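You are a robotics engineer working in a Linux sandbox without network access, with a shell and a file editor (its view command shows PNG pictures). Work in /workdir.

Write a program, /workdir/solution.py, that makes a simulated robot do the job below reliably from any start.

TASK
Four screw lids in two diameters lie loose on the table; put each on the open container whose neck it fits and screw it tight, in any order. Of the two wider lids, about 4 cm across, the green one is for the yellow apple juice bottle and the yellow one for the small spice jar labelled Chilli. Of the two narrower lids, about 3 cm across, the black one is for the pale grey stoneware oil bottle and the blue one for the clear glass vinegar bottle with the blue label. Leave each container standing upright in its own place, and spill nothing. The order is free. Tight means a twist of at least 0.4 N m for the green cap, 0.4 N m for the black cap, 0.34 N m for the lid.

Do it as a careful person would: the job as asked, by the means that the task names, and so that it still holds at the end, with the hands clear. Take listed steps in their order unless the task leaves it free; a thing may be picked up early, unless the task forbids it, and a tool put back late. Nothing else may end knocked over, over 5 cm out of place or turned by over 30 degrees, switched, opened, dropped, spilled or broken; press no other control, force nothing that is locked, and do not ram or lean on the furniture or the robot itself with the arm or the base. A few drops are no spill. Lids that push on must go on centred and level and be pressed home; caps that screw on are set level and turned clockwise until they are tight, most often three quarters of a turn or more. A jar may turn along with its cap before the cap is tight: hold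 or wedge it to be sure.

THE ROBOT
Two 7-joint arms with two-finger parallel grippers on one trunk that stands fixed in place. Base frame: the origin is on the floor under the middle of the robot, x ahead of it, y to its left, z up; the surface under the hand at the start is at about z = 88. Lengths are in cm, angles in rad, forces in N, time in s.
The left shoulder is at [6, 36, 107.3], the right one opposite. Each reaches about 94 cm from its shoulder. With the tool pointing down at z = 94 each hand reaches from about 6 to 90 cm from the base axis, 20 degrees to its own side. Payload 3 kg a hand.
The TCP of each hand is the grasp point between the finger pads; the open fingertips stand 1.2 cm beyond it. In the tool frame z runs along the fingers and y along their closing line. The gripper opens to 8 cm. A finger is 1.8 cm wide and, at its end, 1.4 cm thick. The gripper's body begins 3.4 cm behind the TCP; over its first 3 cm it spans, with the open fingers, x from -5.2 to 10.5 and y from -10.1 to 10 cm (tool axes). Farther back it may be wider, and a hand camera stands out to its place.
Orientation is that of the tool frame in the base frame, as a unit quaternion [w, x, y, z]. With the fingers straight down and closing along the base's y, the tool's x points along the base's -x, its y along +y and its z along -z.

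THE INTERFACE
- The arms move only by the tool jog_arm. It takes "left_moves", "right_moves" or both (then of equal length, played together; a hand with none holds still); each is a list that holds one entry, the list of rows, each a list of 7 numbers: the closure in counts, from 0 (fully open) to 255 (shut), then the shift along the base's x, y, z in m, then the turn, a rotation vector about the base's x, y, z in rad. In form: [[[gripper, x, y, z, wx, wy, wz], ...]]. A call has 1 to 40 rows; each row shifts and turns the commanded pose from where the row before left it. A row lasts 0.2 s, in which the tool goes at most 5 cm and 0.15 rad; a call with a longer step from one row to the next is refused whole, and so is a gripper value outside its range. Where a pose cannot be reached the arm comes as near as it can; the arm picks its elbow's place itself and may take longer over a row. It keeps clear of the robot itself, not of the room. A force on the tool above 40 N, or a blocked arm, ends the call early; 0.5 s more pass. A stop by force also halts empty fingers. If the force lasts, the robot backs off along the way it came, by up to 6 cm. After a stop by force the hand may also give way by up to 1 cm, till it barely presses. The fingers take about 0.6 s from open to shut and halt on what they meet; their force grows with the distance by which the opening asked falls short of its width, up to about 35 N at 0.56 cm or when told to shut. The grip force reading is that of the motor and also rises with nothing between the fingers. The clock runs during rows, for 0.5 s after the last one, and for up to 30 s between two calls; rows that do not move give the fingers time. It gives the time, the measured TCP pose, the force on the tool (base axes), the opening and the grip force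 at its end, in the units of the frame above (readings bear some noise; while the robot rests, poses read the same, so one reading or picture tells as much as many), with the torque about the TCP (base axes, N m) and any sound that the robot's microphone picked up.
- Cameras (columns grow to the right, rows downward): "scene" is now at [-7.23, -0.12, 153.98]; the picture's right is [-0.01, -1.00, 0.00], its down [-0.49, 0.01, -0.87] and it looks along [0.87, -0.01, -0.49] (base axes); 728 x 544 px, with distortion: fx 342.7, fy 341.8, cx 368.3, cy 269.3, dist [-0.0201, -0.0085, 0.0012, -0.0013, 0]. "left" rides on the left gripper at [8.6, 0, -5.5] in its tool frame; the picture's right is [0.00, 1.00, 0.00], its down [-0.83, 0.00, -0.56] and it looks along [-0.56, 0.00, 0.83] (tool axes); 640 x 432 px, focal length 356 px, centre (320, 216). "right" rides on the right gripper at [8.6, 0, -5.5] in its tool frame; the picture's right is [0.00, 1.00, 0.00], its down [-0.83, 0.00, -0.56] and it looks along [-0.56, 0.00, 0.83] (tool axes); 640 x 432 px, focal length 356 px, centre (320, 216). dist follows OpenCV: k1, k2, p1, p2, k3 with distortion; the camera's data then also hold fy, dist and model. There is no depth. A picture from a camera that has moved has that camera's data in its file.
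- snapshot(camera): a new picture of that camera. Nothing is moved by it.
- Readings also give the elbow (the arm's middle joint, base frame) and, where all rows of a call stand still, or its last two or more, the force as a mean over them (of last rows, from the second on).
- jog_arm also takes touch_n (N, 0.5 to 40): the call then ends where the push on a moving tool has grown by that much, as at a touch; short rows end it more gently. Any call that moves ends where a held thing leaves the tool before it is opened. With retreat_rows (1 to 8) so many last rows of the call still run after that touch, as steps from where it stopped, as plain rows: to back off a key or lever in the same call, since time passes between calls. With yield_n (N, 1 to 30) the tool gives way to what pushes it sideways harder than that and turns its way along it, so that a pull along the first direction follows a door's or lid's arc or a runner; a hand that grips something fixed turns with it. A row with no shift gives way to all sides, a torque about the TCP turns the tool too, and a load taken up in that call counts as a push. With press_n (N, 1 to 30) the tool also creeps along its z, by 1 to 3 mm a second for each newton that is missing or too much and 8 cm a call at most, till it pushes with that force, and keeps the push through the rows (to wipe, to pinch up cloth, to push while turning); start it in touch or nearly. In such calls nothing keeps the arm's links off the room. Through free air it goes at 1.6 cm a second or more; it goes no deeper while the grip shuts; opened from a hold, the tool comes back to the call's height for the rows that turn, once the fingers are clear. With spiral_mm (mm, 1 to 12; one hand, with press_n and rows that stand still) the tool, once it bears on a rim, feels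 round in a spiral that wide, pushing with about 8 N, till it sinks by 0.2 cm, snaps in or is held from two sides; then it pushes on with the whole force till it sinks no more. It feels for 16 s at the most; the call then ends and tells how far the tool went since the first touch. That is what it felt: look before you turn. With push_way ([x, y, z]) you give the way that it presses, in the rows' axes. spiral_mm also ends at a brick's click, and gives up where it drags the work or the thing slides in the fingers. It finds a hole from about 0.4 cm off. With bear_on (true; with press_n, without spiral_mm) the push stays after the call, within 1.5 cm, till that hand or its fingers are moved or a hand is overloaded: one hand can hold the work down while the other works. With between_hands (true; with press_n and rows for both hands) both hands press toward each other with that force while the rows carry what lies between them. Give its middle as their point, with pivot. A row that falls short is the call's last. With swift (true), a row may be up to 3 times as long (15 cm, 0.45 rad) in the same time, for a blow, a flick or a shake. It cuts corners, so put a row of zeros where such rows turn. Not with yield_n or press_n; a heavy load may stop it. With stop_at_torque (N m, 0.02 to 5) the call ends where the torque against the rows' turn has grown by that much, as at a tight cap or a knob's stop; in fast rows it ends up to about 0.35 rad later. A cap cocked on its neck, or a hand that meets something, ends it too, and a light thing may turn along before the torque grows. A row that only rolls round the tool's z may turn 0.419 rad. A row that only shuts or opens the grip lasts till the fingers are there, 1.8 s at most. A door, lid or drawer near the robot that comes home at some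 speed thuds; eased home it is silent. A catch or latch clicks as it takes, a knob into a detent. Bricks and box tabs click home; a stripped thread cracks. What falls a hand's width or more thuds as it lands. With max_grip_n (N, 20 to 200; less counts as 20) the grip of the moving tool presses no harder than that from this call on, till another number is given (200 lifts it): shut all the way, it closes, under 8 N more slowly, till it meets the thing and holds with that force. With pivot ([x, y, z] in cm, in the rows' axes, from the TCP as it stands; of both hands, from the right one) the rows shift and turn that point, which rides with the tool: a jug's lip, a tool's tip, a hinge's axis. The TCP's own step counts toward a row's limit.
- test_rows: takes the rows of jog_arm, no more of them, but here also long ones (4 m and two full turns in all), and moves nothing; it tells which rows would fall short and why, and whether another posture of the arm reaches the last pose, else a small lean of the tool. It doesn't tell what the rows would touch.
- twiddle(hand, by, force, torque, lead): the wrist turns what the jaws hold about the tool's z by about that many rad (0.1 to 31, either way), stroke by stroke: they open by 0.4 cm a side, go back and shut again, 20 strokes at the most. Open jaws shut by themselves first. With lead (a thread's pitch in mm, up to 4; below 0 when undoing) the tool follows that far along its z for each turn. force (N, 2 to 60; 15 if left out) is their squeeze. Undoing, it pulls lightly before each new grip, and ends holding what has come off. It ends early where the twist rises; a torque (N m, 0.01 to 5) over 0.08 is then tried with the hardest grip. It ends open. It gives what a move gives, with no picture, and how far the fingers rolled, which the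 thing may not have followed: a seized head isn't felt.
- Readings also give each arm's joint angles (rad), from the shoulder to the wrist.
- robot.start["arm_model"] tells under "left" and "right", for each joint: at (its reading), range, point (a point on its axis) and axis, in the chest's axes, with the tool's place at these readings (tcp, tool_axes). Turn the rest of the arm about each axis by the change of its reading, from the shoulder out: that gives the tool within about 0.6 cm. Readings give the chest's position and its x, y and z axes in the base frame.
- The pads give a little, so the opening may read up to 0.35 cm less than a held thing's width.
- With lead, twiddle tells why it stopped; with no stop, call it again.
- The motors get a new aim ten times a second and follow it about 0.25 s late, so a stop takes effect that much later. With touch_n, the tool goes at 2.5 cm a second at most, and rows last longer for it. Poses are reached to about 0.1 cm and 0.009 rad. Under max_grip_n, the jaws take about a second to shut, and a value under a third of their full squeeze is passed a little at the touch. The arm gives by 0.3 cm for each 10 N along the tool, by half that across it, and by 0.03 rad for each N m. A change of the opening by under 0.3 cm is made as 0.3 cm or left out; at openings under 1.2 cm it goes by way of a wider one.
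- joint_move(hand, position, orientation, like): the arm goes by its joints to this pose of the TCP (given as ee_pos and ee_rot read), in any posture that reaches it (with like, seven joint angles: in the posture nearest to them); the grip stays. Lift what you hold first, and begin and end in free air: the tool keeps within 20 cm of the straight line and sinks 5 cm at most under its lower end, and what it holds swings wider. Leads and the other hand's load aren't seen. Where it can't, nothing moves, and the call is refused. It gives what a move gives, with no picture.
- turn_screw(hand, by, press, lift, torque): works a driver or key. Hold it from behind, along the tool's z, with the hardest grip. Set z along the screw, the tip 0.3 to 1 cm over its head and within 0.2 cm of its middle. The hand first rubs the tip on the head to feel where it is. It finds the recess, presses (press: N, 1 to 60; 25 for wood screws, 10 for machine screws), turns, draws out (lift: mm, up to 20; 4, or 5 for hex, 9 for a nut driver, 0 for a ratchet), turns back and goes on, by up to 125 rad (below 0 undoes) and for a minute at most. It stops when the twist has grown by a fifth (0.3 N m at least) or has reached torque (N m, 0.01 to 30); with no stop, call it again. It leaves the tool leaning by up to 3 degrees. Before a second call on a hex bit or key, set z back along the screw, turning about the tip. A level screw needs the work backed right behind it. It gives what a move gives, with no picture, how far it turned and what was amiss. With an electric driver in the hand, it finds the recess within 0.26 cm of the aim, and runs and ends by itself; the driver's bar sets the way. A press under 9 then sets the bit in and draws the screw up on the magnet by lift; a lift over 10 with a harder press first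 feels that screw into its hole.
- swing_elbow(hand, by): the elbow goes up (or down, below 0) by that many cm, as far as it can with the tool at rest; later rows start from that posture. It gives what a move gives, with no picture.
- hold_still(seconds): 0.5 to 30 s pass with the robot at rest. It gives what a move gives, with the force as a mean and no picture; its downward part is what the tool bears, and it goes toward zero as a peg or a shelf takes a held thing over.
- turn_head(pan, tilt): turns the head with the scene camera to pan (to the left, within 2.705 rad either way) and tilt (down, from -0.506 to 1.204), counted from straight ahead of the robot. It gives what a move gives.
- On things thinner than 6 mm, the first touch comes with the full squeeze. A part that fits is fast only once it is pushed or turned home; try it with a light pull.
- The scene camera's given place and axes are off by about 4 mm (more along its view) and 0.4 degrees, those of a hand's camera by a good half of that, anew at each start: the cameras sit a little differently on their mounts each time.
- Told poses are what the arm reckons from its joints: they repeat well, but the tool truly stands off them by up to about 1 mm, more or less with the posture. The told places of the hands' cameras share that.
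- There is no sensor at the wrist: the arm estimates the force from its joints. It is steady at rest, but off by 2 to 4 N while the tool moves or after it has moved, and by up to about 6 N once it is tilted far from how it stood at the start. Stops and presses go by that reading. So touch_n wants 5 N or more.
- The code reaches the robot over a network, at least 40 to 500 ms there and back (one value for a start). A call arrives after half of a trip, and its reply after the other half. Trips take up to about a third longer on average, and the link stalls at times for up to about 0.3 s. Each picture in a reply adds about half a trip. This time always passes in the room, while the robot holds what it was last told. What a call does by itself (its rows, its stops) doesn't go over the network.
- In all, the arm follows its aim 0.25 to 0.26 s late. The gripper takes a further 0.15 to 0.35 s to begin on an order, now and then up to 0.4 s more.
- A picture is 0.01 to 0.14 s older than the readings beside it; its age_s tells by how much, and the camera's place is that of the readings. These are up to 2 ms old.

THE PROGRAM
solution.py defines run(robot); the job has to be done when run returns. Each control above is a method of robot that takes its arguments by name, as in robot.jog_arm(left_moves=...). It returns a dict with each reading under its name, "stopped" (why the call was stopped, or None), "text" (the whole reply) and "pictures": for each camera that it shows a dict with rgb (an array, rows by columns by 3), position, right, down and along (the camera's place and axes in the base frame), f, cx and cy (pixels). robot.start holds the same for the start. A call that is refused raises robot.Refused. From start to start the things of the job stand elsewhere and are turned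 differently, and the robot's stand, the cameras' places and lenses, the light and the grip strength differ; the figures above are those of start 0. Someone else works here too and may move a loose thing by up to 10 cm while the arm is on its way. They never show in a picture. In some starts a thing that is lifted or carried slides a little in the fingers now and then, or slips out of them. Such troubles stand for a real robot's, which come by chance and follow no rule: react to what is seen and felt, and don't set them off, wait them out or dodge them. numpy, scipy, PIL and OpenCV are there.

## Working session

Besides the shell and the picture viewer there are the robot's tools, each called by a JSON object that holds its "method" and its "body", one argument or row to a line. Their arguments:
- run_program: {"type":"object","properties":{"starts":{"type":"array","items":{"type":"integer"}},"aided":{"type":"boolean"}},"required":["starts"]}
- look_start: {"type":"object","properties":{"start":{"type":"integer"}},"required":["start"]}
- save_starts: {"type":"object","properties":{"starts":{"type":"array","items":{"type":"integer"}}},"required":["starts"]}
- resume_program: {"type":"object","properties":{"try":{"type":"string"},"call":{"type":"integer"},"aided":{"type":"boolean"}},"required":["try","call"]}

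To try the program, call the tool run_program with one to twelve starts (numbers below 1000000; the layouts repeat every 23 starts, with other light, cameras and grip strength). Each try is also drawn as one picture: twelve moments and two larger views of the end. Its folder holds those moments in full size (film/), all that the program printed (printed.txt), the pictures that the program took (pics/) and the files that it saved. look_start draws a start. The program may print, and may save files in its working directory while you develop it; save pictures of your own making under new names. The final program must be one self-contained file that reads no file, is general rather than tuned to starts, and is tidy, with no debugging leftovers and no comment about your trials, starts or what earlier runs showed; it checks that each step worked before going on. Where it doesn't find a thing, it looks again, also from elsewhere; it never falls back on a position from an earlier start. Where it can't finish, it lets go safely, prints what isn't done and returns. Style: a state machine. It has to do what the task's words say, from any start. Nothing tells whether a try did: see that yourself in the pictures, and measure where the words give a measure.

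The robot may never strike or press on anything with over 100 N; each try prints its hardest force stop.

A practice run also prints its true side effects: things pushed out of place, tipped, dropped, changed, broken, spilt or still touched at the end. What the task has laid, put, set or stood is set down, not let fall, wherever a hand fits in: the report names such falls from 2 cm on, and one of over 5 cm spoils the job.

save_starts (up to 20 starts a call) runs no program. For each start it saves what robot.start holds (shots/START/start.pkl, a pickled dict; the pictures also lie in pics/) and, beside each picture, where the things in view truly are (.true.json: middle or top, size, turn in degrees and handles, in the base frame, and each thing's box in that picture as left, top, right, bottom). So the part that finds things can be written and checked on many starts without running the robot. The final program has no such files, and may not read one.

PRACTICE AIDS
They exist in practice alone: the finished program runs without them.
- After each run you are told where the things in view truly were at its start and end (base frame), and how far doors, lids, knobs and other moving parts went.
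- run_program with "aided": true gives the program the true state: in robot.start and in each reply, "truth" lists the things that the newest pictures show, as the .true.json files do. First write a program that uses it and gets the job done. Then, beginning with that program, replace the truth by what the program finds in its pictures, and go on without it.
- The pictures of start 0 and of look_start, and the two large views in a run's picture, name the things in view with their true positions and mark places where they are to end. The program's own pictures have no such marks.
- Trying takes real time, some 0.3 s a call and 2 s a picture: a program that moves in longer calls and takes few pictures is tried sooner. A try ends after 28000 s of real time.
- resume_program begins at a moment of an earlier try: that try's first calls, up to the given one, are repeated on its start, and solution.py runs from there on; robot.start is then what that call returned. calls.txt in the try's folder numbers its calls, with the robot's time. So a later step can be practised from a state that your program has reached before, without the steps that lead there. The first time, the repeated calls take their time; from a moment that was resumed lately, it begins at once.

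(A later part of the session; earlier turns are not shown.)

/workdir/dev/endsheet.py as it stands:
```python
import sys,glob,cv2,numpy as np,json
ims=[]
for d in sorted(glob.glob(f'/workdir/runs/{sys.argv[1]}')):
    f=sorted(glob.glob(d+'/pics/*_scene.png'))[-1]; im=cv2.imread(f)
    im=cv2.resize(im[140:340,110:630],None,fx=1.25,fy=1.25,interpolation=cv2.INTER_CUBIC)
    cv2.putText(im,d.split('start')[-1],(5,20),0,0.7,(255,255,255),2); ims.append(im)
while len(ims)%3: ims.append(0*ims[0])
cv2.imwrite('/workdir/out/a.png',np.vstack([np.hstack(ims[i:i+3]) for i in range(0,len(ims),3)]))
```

{"method": "run_program", "body": {
  "starts": [248,249,250,251,252,253,254,255,256,257,258,259]
}}

```text
start 248: the program ran to its end; ended at 710 s after 331 calls; force stops 0; side effects: none; picture: runs/041_start248/film.png
truly, at the start (base frame, cm): apple juice bottle middle [58.4, 24.3, 97.9], turned -37.0 degrees; stoneware oil bottle middle [60.3, 7.9, 98.6], turned -62.0 degrees; condiment bottle middle [57.8, -17.9, 99.6], turned -125.0 degrees; spice jar middle [46.9, -11.8, 93.0], turned 107.0 degrees; lid middle [50.0, -18.0, 88.9], turned -90.0 degrees; lime middle [85.0, -29.4, 92.4], turned -87.0 degrees; lime middle [88.4, -24.2, 92.5], turned -92.0 degrees; lime middle [86.4, -37.1, 92.5], turned -90.0 degrees; lid middle [50.0, -4.0, 88.9], turned -90.0 degrees
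truly, at the end (base frame, cm): apple juice bottle middle [58.7, 24.3, 97.9], turned -39.0 degrees; stoneware oil bottle middle [60.3, 7.8, 98.6], turned -63.0 degrees; condiment bottle middle [57.8, -18.0, 99.6], turned -131.0 degrees; spice jar middle [47.1, -12.0, 93.0], turned 99.0 degrees; green cap middle [58.7, 24.3, 107.4], turned 179.0 degrees; lid middle [57.8, -18.0, 110.7], turned -129.0 degrees; lid middle [47.1, -12.0, 97.5], turned -74.0 degrees; black cap middle [60.3, 7.8, 108.9], turned -173.0 degrees

start 249: the program ran to its end; ended at 598 s after 271 calls; force stops 0; side effects: none; picture: runs/041_start249/film.png
truly, at the start (base frame, cm): apple juice bottle middle [53.7, 44.2, 97.9], turned -56.0 degrees; stoneware oil bottle middle [59.3, 20.7, 98.6], turned -122.0 degrees; condiment bottle middle [54.5, -37.5, 99.6], turned -49.0 degrees; spice jar middle [56.8, 1.2, 93.0], turned -66.0 degrees; green cap middle [50.0, 25.0, 88.8], turned -90.0 degrees; black cap middle [50.0, 10.0, 88.8], turned -90.0 degrees; red cherry middle [76.1, 36.7, 89.6], turned -149.0 degrees; red cherry middle [75.5, 39.3, 89.6], turned 160.0 degrees; red cherry middle [78.4, 35.4, 89.6], turned -90.0 degrees
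truly, at the end (base frame, cm): apple juice bottle middle [53.8, 44.3, 97.9], turned -61.0 degrees; stoneware oil bottle middle [59.3, 20.7, 98.6], turned -123.0 degrees; condiment bottle middle [54.4, -37.4, 99.6], turned -49.0 degrees; spice jar middle [57.1, 1.2, 93.0], turned -78.0 degrees; lid middle [54.4, -37.4, 110.7], turned 162.0 degrees; green cap middle [53.8, 44.3, 107.4], turned -125.0 degrees; black cap middle [59.3, 20.7, 108.8], turned 68.0 degrees

start 250: the program ran to its end; ended at 729 s after 327 calls; force stops 0; side effects: none; picture: runs/041_start250/film.png
truly, at the start (base frame, cm): apple juice bottle middle [57.7, 36.4, 97.9], turned -169.0 degrees; stoneware oil bottle middle [56.0, 14.5, 98.6], turned -51.0 degrees; condiment bottle middle [41.2, -35.0, 99.6], turned -1.0 degrees; spice jar middle [50.1, -2.6, 93.0], turned 42.0 degrees; lid middle [45.0, -9.0, 88.9], turned -90.0 degrees; green cap middle [45.0, 20.0, 88.8], turned -90.0 degrees
truly, at the end (base frame, cm): apple juice bottle middle [57.8, 36.7, 97.9], turned -166.0 degrees; stoneware oil bottle middle [56.0, 14.4, 98.6], turned -52.0 degrees; condiment bottle middle [41.0, -35.1, 99.6], turned 0.0 degrees; spice jar middle [50.1, -2.6, 93.0], turned 38.0 degrees; lid middle [41.0, -35.1, 110.7], turned 164.0 degrees; green cap middle [57.8, 36.7, 107.3], turned -153.0 degrees; black cap middle [56.0, 14.4, 108.9], turned 142.0 degrees

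start 251: the program ran to its end; ended at 698 s after 315 calls; force stops 0; side effects: none; picture: runs/041_start251/film.png
truly, at the start (base frame, cm): apple juice bottle middle [44.2, 32.0, 97.9], turned -97.0 degrees; stoneware oil bottle middle [59.8, 26.5, 98.6], turned -152.0 degrees; condiment bottle middle [60.3, -16.8, 99.6], turned 64.0 degrees; spice jar middle [58.9, -8.2, 93.0], turned -154.0 degrees; lid middle [50.0, -9.0, 88.9], turned -90.0 degrees; lid middle [50.0, -23.0, 88.9], turned -90.0 degrees; black cap middle [50.0, 5.0, 88.8], turned -90.0 degrees
truly, at the end (base frame, cm): apple juice bottle middle [44.2, 31.9, 97.9], turned -98.0 degrees; stoneware oil bottle middle [59.8, 26.5, 98.6], turned -153.0 degrees; condiment bottle middle [60.3, -16.9, 99.6], turned 63.0 degrees; spice jar middle [59.2, -8.4, 93.0], turned -162.0 degrees; green cap middle [44.2, 31.9, 107.4], turned -113.0 degrees; black cap middle [59.8, 26.5, 108.9], turned -49.0 degrees; lid middle [60.3, -16.9, 110.7], turned -46.0 degrees

start 252: the program ran to its end; ended at 723 s after 313 calls; force stops 0; side effects: none; picture: runs/041_start252/film.png
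truly, at the start (base frame, cm): apple juice bottle middle [49.1, 39.8, 97.9], turned -68.0 degrees; stoneware oil bottle middle [58.8, 19.9, 98.6], turned -51.0 degrees; condiment bottle middle [55.0, -30.4, 99.6], turned -23.0 degrees; spice jar middle [59.5, -21.9, 93.0], turned 91.0 degrees; lid middle [50.0, -13.0, 88.9], turned -90.0 degrees; green cap middle [50.0, 30.0, 88.8], turned -90.0 degrees; black cap middle [50.0, 15.0, 88.8], turned -90.0 degrees; lid middle [50.0, 1.0, 88.9], turned -90.0 degrees
truly, at the end (base frame, cm): apple juice bottle middle [49.2, 39.8, 97.9], turned -67.0 degrees; stoneware oil bottle middle [58.8, 19.8, 98.6], turned -52.0 degrees; condiment bottle middle [55.0, -30.4, 99.6], turned -24.0 degrees; spice jar middle [59.3, -22.4, 93.0], turned 75.0 degrees; green cap middle [49.2, 39.8, 107.3], turned 161.0 degrees; lid middle [55.0, -30.4, 110.7], turned 172.0 degrees; black cap middle [58.8, 19.8, 108.8], turned 42.0 degrees; lid middle [59.3, -22.4, 97.4], turned 128.0 degrees

start 253: the program ran to its end; ended at 709 s after 332 calls; force stops 0; side effects: none; picture: runs/041_start253/film.png
truly, at the start (base frame, cm): apple juice bottle middle [52.1, 32.7, 97.9], turned 63.0 degrees; stoneware oil bottle middle [64.7, 5.4, 98.6], turned -95.0 degrees; condiment bottle middle [65.5, -31.7, 99.6], turned -151.0 degrees; spice jar middle [61.1, -22.2, 93.0], turned -138.0 degrees; green cap middle [55.0, 20.0, 88.8], turned -90.0 degrees
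truly, at the end (base frame, cm): apple juice bottle middle [52.1, 32.7, 97.9], turned 63.0 degrees; stoneware oil bottle middle [64.8, 5.5, 98.6], turned -97.0 degrees; condiment bottle middle [66.0, -31.7, 99.6], turned -150.0 degrees; spice jar middle [61.1, -21.7, 93.0], turned -147.0 degrees; green cap middle [52.1, 32.7, 107.4], turned -104.0 degrees; lid middle [66.0, -31.7, 110.7], turned -169.0 degrees

start 254: the program ran to its end; ended at 702 s after 289 calls; force stops 0; side effects: none; picture: runs/041_start254/film.png
truly, at the start (base frame, cm): apple juice bottle middle [54.5, 34.2, 97.9], turned 88.0 degrees; stoneware oil bottle middle [60.2, 5.6, 98.6], turned 97.0 degrees; condiment bottle middle [53.0, -34.8, 99.6], turned 36.0 degrees; spice jar middle [49.1, -12.2, 93.0], turned 35.0 degrees; green cap middle [50.0, 25.0, 88.8], turned -90.0 degrees; red cherry middle [76.1, 36.7, 89.6], turned -149.0 degrees; red cherry middle [78.4, 35.4, 89.6], turned -90.0 degrees; red cherry middle [75.5, 39.3, 89.6], turned 160.0 degrees; red cherry middle [78.5, 38.4, 89.6], turned -100.0 degrees; white cherry bowl middle [78.5, 38.5, 90.1], turned -90.0 degrees; black cap middle [50.0, 10.0, 88.8], turned -90.0 degrees; red cherry middle [80.8, 36.6, 89.6], turned -41.0 degrees; red cherry middle [77.3, 41.3, 89.6], turned 110.0 degrees; lid middle [50.0, -18.0, 88.9], turned -90.0 degrees; red cherry middle [79.9, 41.0, 89.6], turned 55.0 degrees; pitted cherry middle [86.5, 13.5, 91.6], turned 70.0 degrees
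truly, at the end (base frame, cm): apple juice bottle middle [54.5, 34.2, 97.9], turned 89.0 degrees; stoneware oil bottle middle [60.2, 5.6, 98.6], turned 96.0 degrees; condiment bottle middle [52.9, -34.8, 99.6], turned 37.0 degrees; spice jar middle [49.1, -12.3, 93.0], turned 36.0 degrees; lid middle [52.9, -34.8, 110.7], turned 149.0 degrees; green cap middle [54.5, 34.2, 107.3], turned -154.0 degrees; lid middle [49.1, -12.3, 97.5], turned -45.0 degrees

start 255: the program ran to its end; ended at 731 s after 313 calls; force stops 0; side effects: none; picture: runs/041_start255/film.png
truly, at the start (base frame, cm): apple juice bottle middle [60.8, 17.3, 97.9], turned -3.0 degrees; stoneware oil bottle middle [61.7, 2.6, 98.6], turned -3.0 degrees; condiment bottle middle [59.9, -41.3, 99.6], turned 164.0 degrees; spice jar middle [56.6, -15.5, 93.0], turned 22.0 degrees; lid middle [50.0, -23.0, 88.9], turned -90.0 degrees; black cap middle [50.0, 5.0, 88.8], turned -90.0 degrees; green cap middle [50.0, 20.0, 88.8], turned -90.0 degrees
truly, at the end (base frame, cm): apple juice bottle middle [60.8, 17.3, 97.9], turned -4.0 degrees; stoneware oil bottle middle [61.7, 2.6, 98.6], turned -4.0 degrees; condiment bottle middle [59.9, -41.3, 99.6], turned 164.0 degrees; spice jar middle [56.6, -15.5, 93.0], turned 21.0 degrees; lid middle [59.8, -41.3, 110.7], turned 134.0 degrees; green cap middle [60.8, 17.3, 107.3], turned -13.0 degrees

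start 256: the program ran to its end; ended at 765 s after 329 calls; force stops 0; side effects: none; picture: runs/041_start256/film.png
truly, at the start (base frame, cm): apple juice bottle middle [61.5, 28.4, 97.9], turned -21.0 degrees; stoneware oil bottle middle [56.8, 13.3, 98.6], turned -84.0 degrees; condiment bottle middle [56.7, -31.8, 99.6], turned 168.0 degrees; spice jar middle [56.1, -16.6, 93.0], turned 38.0 degrees; lid middle [50.0, -18.0, 88.9], turned -90.0 degrees; lid middle [50.0, -4.0, 88.9], turned -90.0 degrees
truly, at the end (base frame, cm): apple juice bottle middle [61.6, 28.1, 97.9], turned -23.0 degrees; stoneware oil bottle middle [56.7, 13.3, 98.6], turned -84.0 degrees; condiment bottle middle [56.7, -31.9, 99.6], turned 168.0 degrees; spice jar middle [56.2, -16.5, 93.0], turned 33.0 degrees; lid middle [56.7, -31.9, 110.7], turned -134.0 degrees; green cap middle [61.6, 28.1, 107.4], turned 139.0 degrees; black cap middle [56.7, 13.3, 108.8], turned 170.0 degrees

start 257: the program ran to its end; ended at 654 s after 282 calls; force stops 0; side effects: none; picture: runs/041_start257/film.png
truly, at the start (base frame, cm): apple juice bottle middle [54.5, 39.1, 97.9], turned -91.0 degrees; stoneware oil bottle middle [58.6, 22.9, 98.6], turned -49.0 degrees; condiment bottle middle [54.8, -28.1, 99.6], turned 114.0 degrees; spice jar middle [45.1, 2.1, 93.0], turned 0.0 degrees; green cap middle [50.0, 25.0, 88.8], turned -90.0 degrees; black cap middle [50.0, 10.0, 88.8], turned -90.0 degrees; lid middle [50.0, -18.0, 88.9], turned -90.0 degrees; lid middle [50.0, -4.0, 88.9], turned -90.0 degrees
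truly, at the end (base frame, cm): apple juice bottle middle [54.5, 39.0, 97.9], turned -90.0 degrees; stoneware oil bottle middle [58.7, 23.0, 98.6], turned -47.0 degrees; condiment bottle middle [54.8, -28.1, 99.6], turned 113.0 degrees; spice jar middle [45.0, 2.1, 93.0], turned 0.0 degrees; lid middle [54.8, -28.1, 110.7], turned 136.0 degrees; green cap middle [54.5, 39.0, 107.3], turned -124.0 degrees; black cap middle [58.7, 23.0, 108.9], turned -60.0 degrees

start 258: the program ran to its end; ended at 842 s after 367 calls; force stops 1, the hardest at 40 N; side effects: none; picture: runs/041_start258/film.png
truly, at the start (base frame, cm): apple juice bottle middle [61.2, 26.2, 97.9], turned 23.0 degrees; stoneware oil bottle middle [57.1, 16.4, 98.6], turned -3.0 degrees; condiment bottle middle [52.9, -36.3, 99.6], turned 106.0 degrees; spice jar middle [56.1, 8.8, 93.0], turned 3.0 degrees; lid middle [50.0, -18.0, 88.9], turned -90.0 degrees; lid middle [50.0, -4.0, 88.9], turned -90.0 degrees
truly, at the end (base frame, cm): apple juice bottle middle [61.2, 26.1, 97.9], turned 23.0 degrees; stoneware oil bottle middle [57.3, 16.1, 98.6], turned -5.0 degrees; condiment bottle middle [53.0, -36.4, 99.6], turned 106.0 degrees; spice jar middle [56.6, 9.1, 93.0], turned 4.0 degrees; lid middle [53.0, -36.4, 110.7], turned 103.0 degrees; green cap middle [61.2, 26.1, 107.3], turned -117.0 degrees; black cap middle [57.3, 16.1, 108.8], turned -22.0 degrees

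start 259: the program ran to its end; ended at 740 s after 347 calls; force stops 0; side effects: none; picture: runs/041_start259/film.png
truly, at the start (base frame, cm): apple juice bottle middle [45.0, 30.8, 97.9], turned -178.0 degrees; stoneware oil bottle middle [60.8, -8.5, 98.6], turned 92.0 degrees; condiment bottle middle [59.1, -27.4, 99.6], turned -164.0 degrees; spice jar middle [50.8, -1.3, 93.0], turned -49.0 degrees; lid middle [50.0, -23.0, 88.9], turned -90.0 degrees; lid middle [50.0, -9.0, 88.9], turned -90.0 degrees; green cap middle [50.0, 20.0, 88.8], turned -90.0 degrees; black cap middle [50.0, 5.0, 88.8], turned -90.0 degrees
truly, at the end (base frame, cm): apple juice bottle middle [44.9, 30.8, 97.9], turned -179.0 degrees; stoneware oil bottle middle [61.0, -8.4, 98.6], turned 91.0 degrees; condiment bottle middle [59.1, -27.4, 99.6], turned -171.0 degrees; spice jar middle [50.7, -1.2, 93.0], turned -60.0 degrees; green cap middle [44.9, 30.8, 107.3], turned 47.0 degrees; lid middle [59.1, -27.4, 110.7], turned -176.0 degrees; black cap middle [61.0, -8.4, 108.9], turned 150.0 degrees
```

```bash
cd /workdir/dev; python3 endsheet.py '041*'; cat ../runs/041*/printed.txt; grep -v "s jog_arm$\|s joint_move$\|s snapshot$" ../runs/041_start258/calls.txt | head; grep -v "s jog_arm$\|s joint_move$\|s snapshot$" ../runs/028_start202/calls.txt | head; python3 - <<'EOF'
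import re,glob
for r in ('041_start258','028_start202'):
    L=[l.split() for l in open(f'/workdir/runs/{r}/calls.txt')]
    print(r,''.join({'jog_arm':'j','joint_move':'M','snapshot':'S'}.get(l[3],'?')+(f'[{l[0]}]' if l[3]=='snapshot' else '') for l in L))
EOF
```

```text
1 1.3 s turn_head
1 1.4 s turn_head
041_start258 ?MMMMS[6]S[7]S[8]jMMjS[13]jjjjMMjMMjS[24]jjjMMjS[31]jjjjjjjjjjjjjjjjjjjjjjjjjjjjjjjMMjjjjMMS[71]S[72]S[73]jMMjS[78]jjjjjjjjjjMMS[91]S[92]S[93]jMMjS[98]jjjjMMjMMjS[109]jjjMMjS[116]jjjjjjjjjjjjjjjjjjjjjjjjjjjjjjMMjjjjMMS[155]S[156]S[157]jMMjS[162]jjjjMMjMMjS[173]jjjMMjS[180]jjjjjjjjjjjjjjjjjjjjjjjjjjjjjMMjjjjMMS[218]S[219]S[220]jMMjS[225]jjjjjjjjjMMS[237]S[238]S[239]jMMjS[244]jjjjjjjjjMMS[256]S[257]S[258]jMMjS[263]jjjjMMjMMjS[274]jjjMMjS[281]jjjjjjjjjjjjjjjjjjjjjjjjjjjjjjjjjjjMMjjjjMMS[325]S[326]S[327]jMMjS[332]jjjjjjjjjjMMS[345]S[346]S[347]jMMjS[352]jjjjjjjjjMMS[364]S[365]S[366]
028_start202 ?MMMMS[6]S[7]S[8]jMMjS[13]jjjjMMjMMjS[24]jjjMMjS[31]jjjjjjjjjjjjjjjjjjjjjjjjjjjjjjjjjjjjjjjjjjjjjMMjjjMMS[84]S[85]S[86]jMMjS[91]jjjjMMjMMjS[102]jjjMMjS[109]jjjjjjjjjjjjjjjjjjjjjjjjjjjjjMMjjjMMS[146]S[147]S[148]jMMjS[153]jjjjjjjjMMS[164]S[165]S[166]jMMjS[171]jjjjMMjMMjS[182]jjjMMjS[189]jjjjjjjjjjjjjjjjjjjjjjjjjjjjjjMMjjjMMS[227]S[228]S[229]jMMjS[234]jjjjjjjjMMS[245]S[246]S[247]jMMjS[252]jjjjMMjMMMjS[264]jjjMMjS[271]jjjjjjjjjjjjjjjjjjjjjjjjjjjjjjjMMjjjMMS[310]S[311]S[312]jMMjS[317]jjjjjjjjMMS[328]S[329]S[330]
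```

View /workdir/out/a.png

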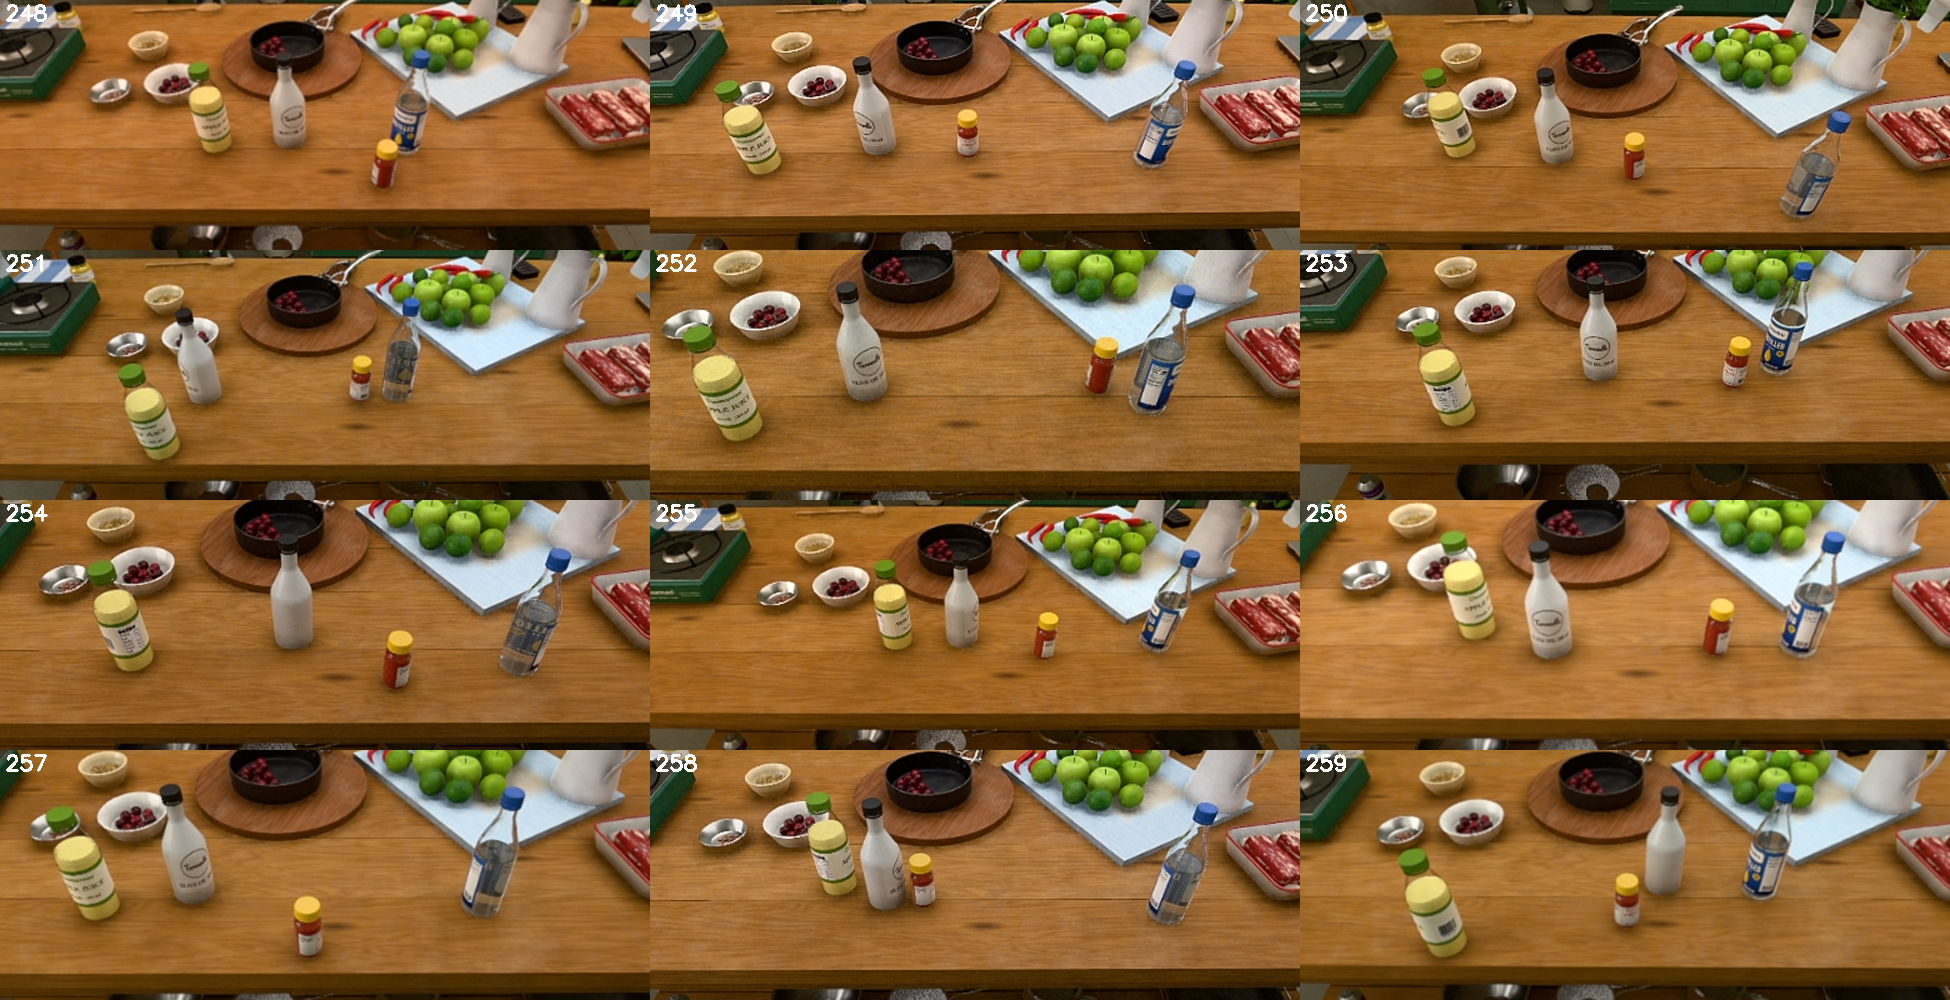

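```bash
cd /workdir/dev; cp aided2_sol.py ../solution.py; grep -h "stopped in\|force" ../runs/*/log.txt | grep -v "torque against\|as much\|held thing\|stopped in row [0-9]* ([a-z]* hand): the t" | sed 's/ Q\[.*//' | cut -c1-260 | tail -20; python3 - <<'EOF'
L=[l.split() for l in open('/workdir/runs/041_start258/calls.txt')]
s=''
for a,b in zip(L,L[1:]):
    s+=(f"\n{b[0]}S " if b[3]=='snapshot' and a[3]!='snapshot' else '' if b[3]=='snapshot' else f"{'M' if b[3][2]=='i' else ''}{float(b[1])-float(a[1]):.1f} ")
print(s)
EOF
```

```text
299 t1258 seat:spice jog_a l g255 n3 d[0. 0. 0.] w0.00 {'press_n': 8, 'spiral_mm': 6} -> [51.66, -22.08, 98.59] F[-1.0, 0.1, -0.4] T0.21 w3.85/31.1 | [51.45, -22.42, 93.74] F[-1.7, 0.1, -0.3] T-0.42  stopped in row 3 (left hand): it sank and bears again, or is
34 t86 seat:oil jog_a r g255 n3 d[0. 0. 0.] w0.00 {'press_n': 8, 'spiral_mm': 6} -> [61.83, 2.32, 110.33] F[-0.8, 1.6, -0.3] T0.13 w3.01/36.2 | [61.4, 2.3, 96.34] F[-1.2, 0.4, -0.9] T-0.06  stopped in row 3 (right hand): it sank and bears again, or is held fro
254 t604 seat:vinegar jog_a r g255 n3 d[0. 0. 0.] w0.00 {'press_n': 8, 'spiral_mm': 6} -> [47.54, -32.25, 112.05] F[-2.3, 0.9, -0.1] T-0.04 w3.04/35.9 | [46.94, -32.06, 96.36] F[0.9, 3.0, -1.7] T0.05  stopped in row 3 (right hand): it sank and bears again, or 
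173 t380 seat:spice jog_a r g255 n3 d[0. 0. 0.] w0.00 {'press_n': 8, 'spiral_mm': 6} -> [63.96, -13.45, 98.6] F[-1.5, 0.4, 2.3] T0.13 w3.8/27.2 | [63.17, -13.37, 93.81] F[-0.3, -1.1, 0.3] T-0.42  stopped in row 3 (right hand): it sank and bears again, or is he
180 t437 seat:vinegar jog_a l g255 n3 d[0. 0. 0.] w0.00 {'press_n': 8, 'spiral_mm': 6} -> [57.6, -17.78, 112.08] F[-0.1, -0.5, 0.2] T0.03 w3.06/40.1 | [57.54, -17.96, 96.38] F[0.9, 0.6, 1.8] T0.28  stopped in row 3 (left hand): it sank and bears again, or is h
264 t640 seat:spice jog_a l g255 n3 d[0. 0. 0.] w0.00 {'press_n': 8, 'spiral_mm': 6} -> [44.16, -10.61, 98.67] F[1.0, 0.5, 0.2] T0.1 w3.8/40.1 | [44.0, -11.05, 93.75] F[-0.1, 0.8, 1.5] T0.2  stopped in row 3 (left hand): it sank and bears again, or is held fro
35 t75 seat:vinegar jog_a r g255 n3 d[0. 0. 0.] w0.00 {'press_n': 8, 'spiral_mm': 6} -> [63.03, -21.45, 111.86] F[1.5, -1.2, -0.2] T0.03 w3.06/45.0 | [62.56, -21.45, 96.3] F[1.3, 3.3, -0.8] T-0.76  stopped in row 3 (right hand): it sank and bears again, or is 
294 t624 seat:apple jog_a l g255 n3 d[0. 0. 0.] w0.00 {'press_n': 8, 'spiral_mm': 6} -> [52.96, 34.11, 108.61] F[-1.7, 0.0, -0.1] T0.09 w3.83/44.7 | [52.52, 33.93, 96.3] F[-0.6, 2.2, 2.2] T-0.47  stopped in row 3 (left hand): it sank and bears again, or is hel
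36 t71 seat:vinegar jog_a r g255 n3 d[0. 0. 0.] w0.00 {'press_n': 8, 'spiral_mm': 6} -> [55.45, -32.97, 111.99] F[-0.3, -1.1, 1.0] T0.0 w3.08/28.9 | [55.27, -32.59, 96.36] F[-2.1, 2.2, -0.2] T0.58  stopped in row 3 (right hand): it sank and bears again, or is 
35 t95 seat:oil jog_a l g255 n3 d[0. 0. 0.] w0.00 {'press_n': 8, 'spiral_mm': 6} -> [61.92, 22.18, 110.22] F[-0.5, -0.4, 0.5] T0.11 w3.04/37.0 | [61.67, 22.12, 96.36] F[1.5, 0.2, 2.3] T-0.03  stopped in row 3 (left hand): it sank and bears again, or is held fr
98 t240 seat:apple jog_a l g255 n3 d[0. 0. 0.] w0.00 {'press_n': 8, 'spiral_mm': 6} -> [57.5, 38.44, 108.48] F[-0.4, 0.6, 1.3] T0.09 w3.83/36.5 | [57.36, 38.38, 96.32] F[1.4, 1.7, 1.3] T0.11  stopped in row 3 (left hand): it sank and bears again, or is held fr
162 t386 seat:vinegar jog_a r g255 n3 d[0. 0. 0.] w0.00 {'press_n': 8, 'spiral_mm': 6} -> [58.01, -39.34, 111.69] F[-0.5, -2.1, 1.1] T0.15 w3.04/37.5 | [57.56, -39.12, 96.31] F[1.1, 3.5, -2.9] T-0.17  stopped in row 3 (right hand): it sank and bears again, or 
98 t220 seat:apple jog_a l g255 n3 d[0. 0. 0.] w0.00 {'press_n': 8, 'spiral_mm': 6} -> [46.71, 41.27, 108.58] F[-0.6, -1.3, 1.1] T-0.06 w3.82/36.4 | [46.42, 40.94, 96.31] F[-2.9, -0.5, -2.1] T-0.72  stopped in row 3 (left hand): it sank and bears again, or is 
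229 t518 seat:spice jog_a l g255 n3 d[0. 0. 0.] w0.00 {'press_n': 8, 'spiral_mm': 6} -> [51.7, -2.63, 98.77] F[-0.3, -1.6, 0.0] T-0.04 w3.8/35.3 | [51.26, -2.33, 93.72] F[-6.6, -0.4, -4.2] T0.07  stopped in row 3 (left hand): it sank and bears again, or is hel
36 t82 seat:vinegar jog_a r g255 n3 d[0. 0. 0.] w0.00 {'press_n': 8, 'spiral_mm': 6} -> [62.95, -21.43, 111.86] F[0.2, 0.4, 2.6] T0.2 w3.08/35.1 | [62.52, -21.37, 96.3] F[-4.2, 0.1, -3.2] T0.14  stopped in row 3 (right hand): it sank and bears again, or is hel
39 t87 seat:apple jog_a r g255 n3 d[0. 0. 0.] w0.00 {'press_n': 8, 'spiral_mm': 6} -> [49.86, 17.12, 108.67] F[0.5, 0.7, 0.3] T0.13 w3.83/33.6 | [49.73, 17.6, 96.27] F[-3.0, 0.5, -1.1] T-0.02  stopped in row 3 (right hand): it sank and bears again, or is held 
35 t76 seat:vinegar jog_a r g255 n3 d[0. 0. 0.] w0.00 {'press_n': 8, 'spiral_mm': 6} -> [55.26, -33.11, 111.67] F[0.0, -0.9, 2.1] T0.03 w3.08/30.6 | [55.19, -32.64, 96.31] F[0.0, -0.5, 0.7] T0.35  stopped in row 3 (right hand): it sank and bears again, or is h
121 t270 seat:apple jog_a l g255 n3 d[0. 0. 0.] w0.00 {'press_n': 8, 'spiral_mm': 6} -> [59.34, 13.34, 108.58] F[-0.8, -0.4, 1.8] T0.02 w3.84/29.5 | [59.13, 13.01, 96.33] F[-1.9, 0.6, -0.5] T-0.46  stopped in row 3 (left hand): it sank and bears again, or is h
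270 t627 seat:spice jog_a l g255 n3 d[0. 0. 0.] w0.00 {'press_n': 8, 'spiral_mm': 6} -> [55.94, -1.72, 98.9] F[0.0, 0.0, 2.6] T0.02 w3.84/30.2 | [55.6, -1.88, 93.68] F[-3.6, 0.0, 0.0] T-0.09  stopped in row 3 (left hand): it sank and bears again, or is held fr
233 t504 seat:spice jog_a l g255 n3 d[0. 0. 0.] w0.00 {'press_n': 8, 'spiral_mm': 6} -> [51.89, -2.55, 98.86] F[-1.9, -0.4, 0.5] T-0.05 w3.77/37.3 | [51.34, -2.29, 93.74] F[-8.3, 1.8, -2.7] T0.1  stopped in row 3 (left hand): it sank and bears again, or is hel
M1.5 M1.7 M2.5 M1.7 
6S 9.0 M1.5 M2.1 7.0 
13S 2.2 1.9 1.8 5.1 M1.4 M1.5 1.3 M2.3 M2.1 6.7 
24S 1.9 3.5 1.7 M1.9 M2.0 1.9 
31S 1.7 1.6 2.7 4.2 2.2 2.5 1.1 1.8 5.7 1.8 2.5 1.7 4.2 1.7 2.6 2.2 4.9 1.8 2.5 1.8 2.8 1.7 1.5 2.3 1.3 1.4 1.3 1.3 2.7 1.6 2.1 M1.9 M1.9 2.9 1.8 2.7 4.5 M2.2 M2.1 
71S 7.2 M1.6 M1.7 2.0 
78S 2.3 2.0 1.7 1.5 3.0 5.9 1.7 3.2 1.8 2.5 M2.1 M2.2 
91S 6.7 M1.3 M1.4 6.4 
98S 2.2 1.9 1.7 5.1 M1.4 M2.0 1.7 M2.5 M3.1 6.7 
109S 2.5 3.6 1.9 M3.2 M2.5 2.6 
116S 1.7 1.6 2.7 4.2 1.5 2.5 1.8 4.9 2.6 2.6 2.2 4.5 1.7 2.6 1.7 5.3 2.4 2.5 2.2 1.2 1.7 1.1 2.3 1.3 1.3 1.4 1.3 3.2 1.7 2.6 M2.5 M2.4 2.9 1.7 2.8 4.5 M3.1 M2.3 
155S 5.4 M1.3 M1.5 6.4 
162S 2.2 2.0 1.9 5.1 M2.1 M1.4 1.3 M2.4 M2.3 6.8 
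173S 2.3 3.5 1.8 M2.6 M1.7 2.4 
180S 1.7 1.1 1.5 2.7 6.3 4.1 1.7 2.5 1.8 4.1 1.7 2.5 1.8 4.1 1.8 2.5 2.2 6.7 1.7 2.5 1.9 1.4 1.3 1.4 1.4 1.3 3.2 1.7 2.4 M2.5 M1.9 2.3 1.8 2.7 4.5 M2.4 M2.3 
218S 9.3 M2.2 M2.1 4.5 
225S 2.5 1.9 1.8 1.5 3.5 1.4 2.7 1.8 3.9 M2.1 M1.9 
237S 6.7 M2.3 M1.5 5.3 
244S 2.5 2.0 1.7 1.5 2.4 1.7 2.7 1.7 4.0 M1.6 M1.5 
256S 5.7 M2.2 M2.1 6.4 
263S 2.2 2.0 2.2 5.2 M2.1 M1.4 1.7 M2.6 M2.7 7.3 
274S 1.6 3.4 2.4 M2.5 M1.9 4.7 
281S 1.7 1.6 2.7 3.9 4.5 1.6 2.5 1.8 4.1 1.8 2.6 1.7 4.1 1.8 2.5 1.7 4.6 1.7 2.5 2.1 4.5 1.8 2.5 1.5 1.1 1.6 1.1 1.8 1.3 1.4 1.3 1.4 2.9 1.7 4.0 M2.5 M1.9 2.7 1.9 2.5 4.8 M2.1 M2.3 
325S 4.6 M1.9 M1.9 1.9 
332S 2.2 1.9 1.9 1.5 6.0 2.9 1.8 2.7 2.1 2.4 M1.7 M1.6 
345S 5.9 M2.0 M2.0 4.4 
352S 2.2 1.9 1.9 1.6 3.7 1.8 2.7 1.7 4.0 M2.7 M1.9 
364S 
```

{"method": "run_program", "body": {
  "starts": [258,202],
  "aided": true
}}

```text
start 258: the program ran to its end; ended at 804 s after 347 calls; force stops 0; side effects: none; picture: runs/042_start258/film.png
truly, at the start (base frame, cm): apple juice bottle middle [61.2, 26.2, 97.9], turned 23.0 degrees; stoneware oil bottle middle [57.1, 16.4, 98.6], turned -3.0 degrees; condiment bottle middle [52.9, -36.3, 99.6], turned 106.0 degrees; spice jar middle [56.1, 8.8, 93.0], turned 3.0 degrees; lid middle [50.0, -18.0, 88.9], turned -90.0 degrees; lid middle [50.0, -4.0, 88.9], turned -90.0 degrees
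truly, at the end (base frame, cm): apple juice bottle middle [61.3, 26.2, 97.9], turned 24.0 degrees; stoneware oil bottle middle [57.1, 16.0, 98.6], turned -4.0 degrees; condiment bottle middle [52.9, -36.3, 99.6], turned 106.0 degrees; spice jar middle [55.9, 8.8, 93.0], turned 5.0 degrees; lid middle [52.9, -36.3, 110.7], turned 106.0 degrees; green cap middle [61.3, 26.2, 107.3], turned -118.0 degrees; black cap middle [57.1, 16.0, 108.8], turned -21.0 degrees

start 202: the program ran to its end; ended at 806 s after 329 calls; force stops 0; side effects: none; picture: runs/042_start202/film.png
truly, at the start (base frame, cm): apple juice bottle middle [58.4, 24.3, 97.9], turned -37.0 degrees; stoneware oil bottle middle [60.3, 7.9, 98.6], turned -62.0 degrees; condiment bottle middle [57.8, -17.9, 99.6], turned -125.0 degrees; spice jar middle [46.9, -11.8, 93.0], turned 107.0 degrees; lid middle [50.0, -18.0, 88.9], turned -90.0 degrees; green cap middle [50.0, 25.0, 88.8], turned -90.0 degrees; black cap middle [50.0, 10.0, 88.8], turned -90.0 degrees; lid middle [50.0, -4.0, 88.9], turned -90.0 degrees; lime middle [85.0, -29.5, 92.4], turned -87.0 degrees
truly, at the end (base frame, cm): apple juice bottle middle [58.3, 24.4, 97.9], turned -38.0 degrees; stoneware oil bottle middle [60.2, 7.8, 98.6], turned -64.0 degrees; condiment bottle middle [57.7, -17.9, 99.6], turned -125.0 degrees; spice jar middle [46.9, -11.9, 93.0], turned 108.0 degrees; green cap middle [58.3, 24.4, 107.4], turned -87.0 degrees; lid middle [57.7, -17.9, 110.7], turned -45.0 degrees; lid middle [46.9, -11.9, 97.4], turned 133.0 degrees; black cap middle [60.2, 7.8, 108.8], turned 172.0 degrees
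```

```bash
cp /workdir/dev/main.py /workdir/solution.py; cd /workdir; wc -l solution.py; cmp solution.py dev/main.py && echo same; python3 -m py_compile solution.py && echo ok; ls runs | tail -5; grep -n "open(\|import \|print(" solution.py
```

```text
1510 solution.py
same
ok
041_start257
041_start258
041_start259
042_start202
042_start258
10:from contextlib import suppress
11:from copy import deepcopy
12:from dataclasses import dataclass, replace
13:from enum import Enum, auto
14:from functools import cache
15:from itertools import islice, product
17:import cv2
18:import numpy as np
19:from scipy import ndimage
20:from scipy.spatial.transform import Rotation
1145:                print(f"{state.name}: {setback}")
1157:                print(f"Not done: the {container.lid.name} is not tight on the {container.name}.")
1159:                print(f"Not done: the {container.name} is not back in its place.")
```

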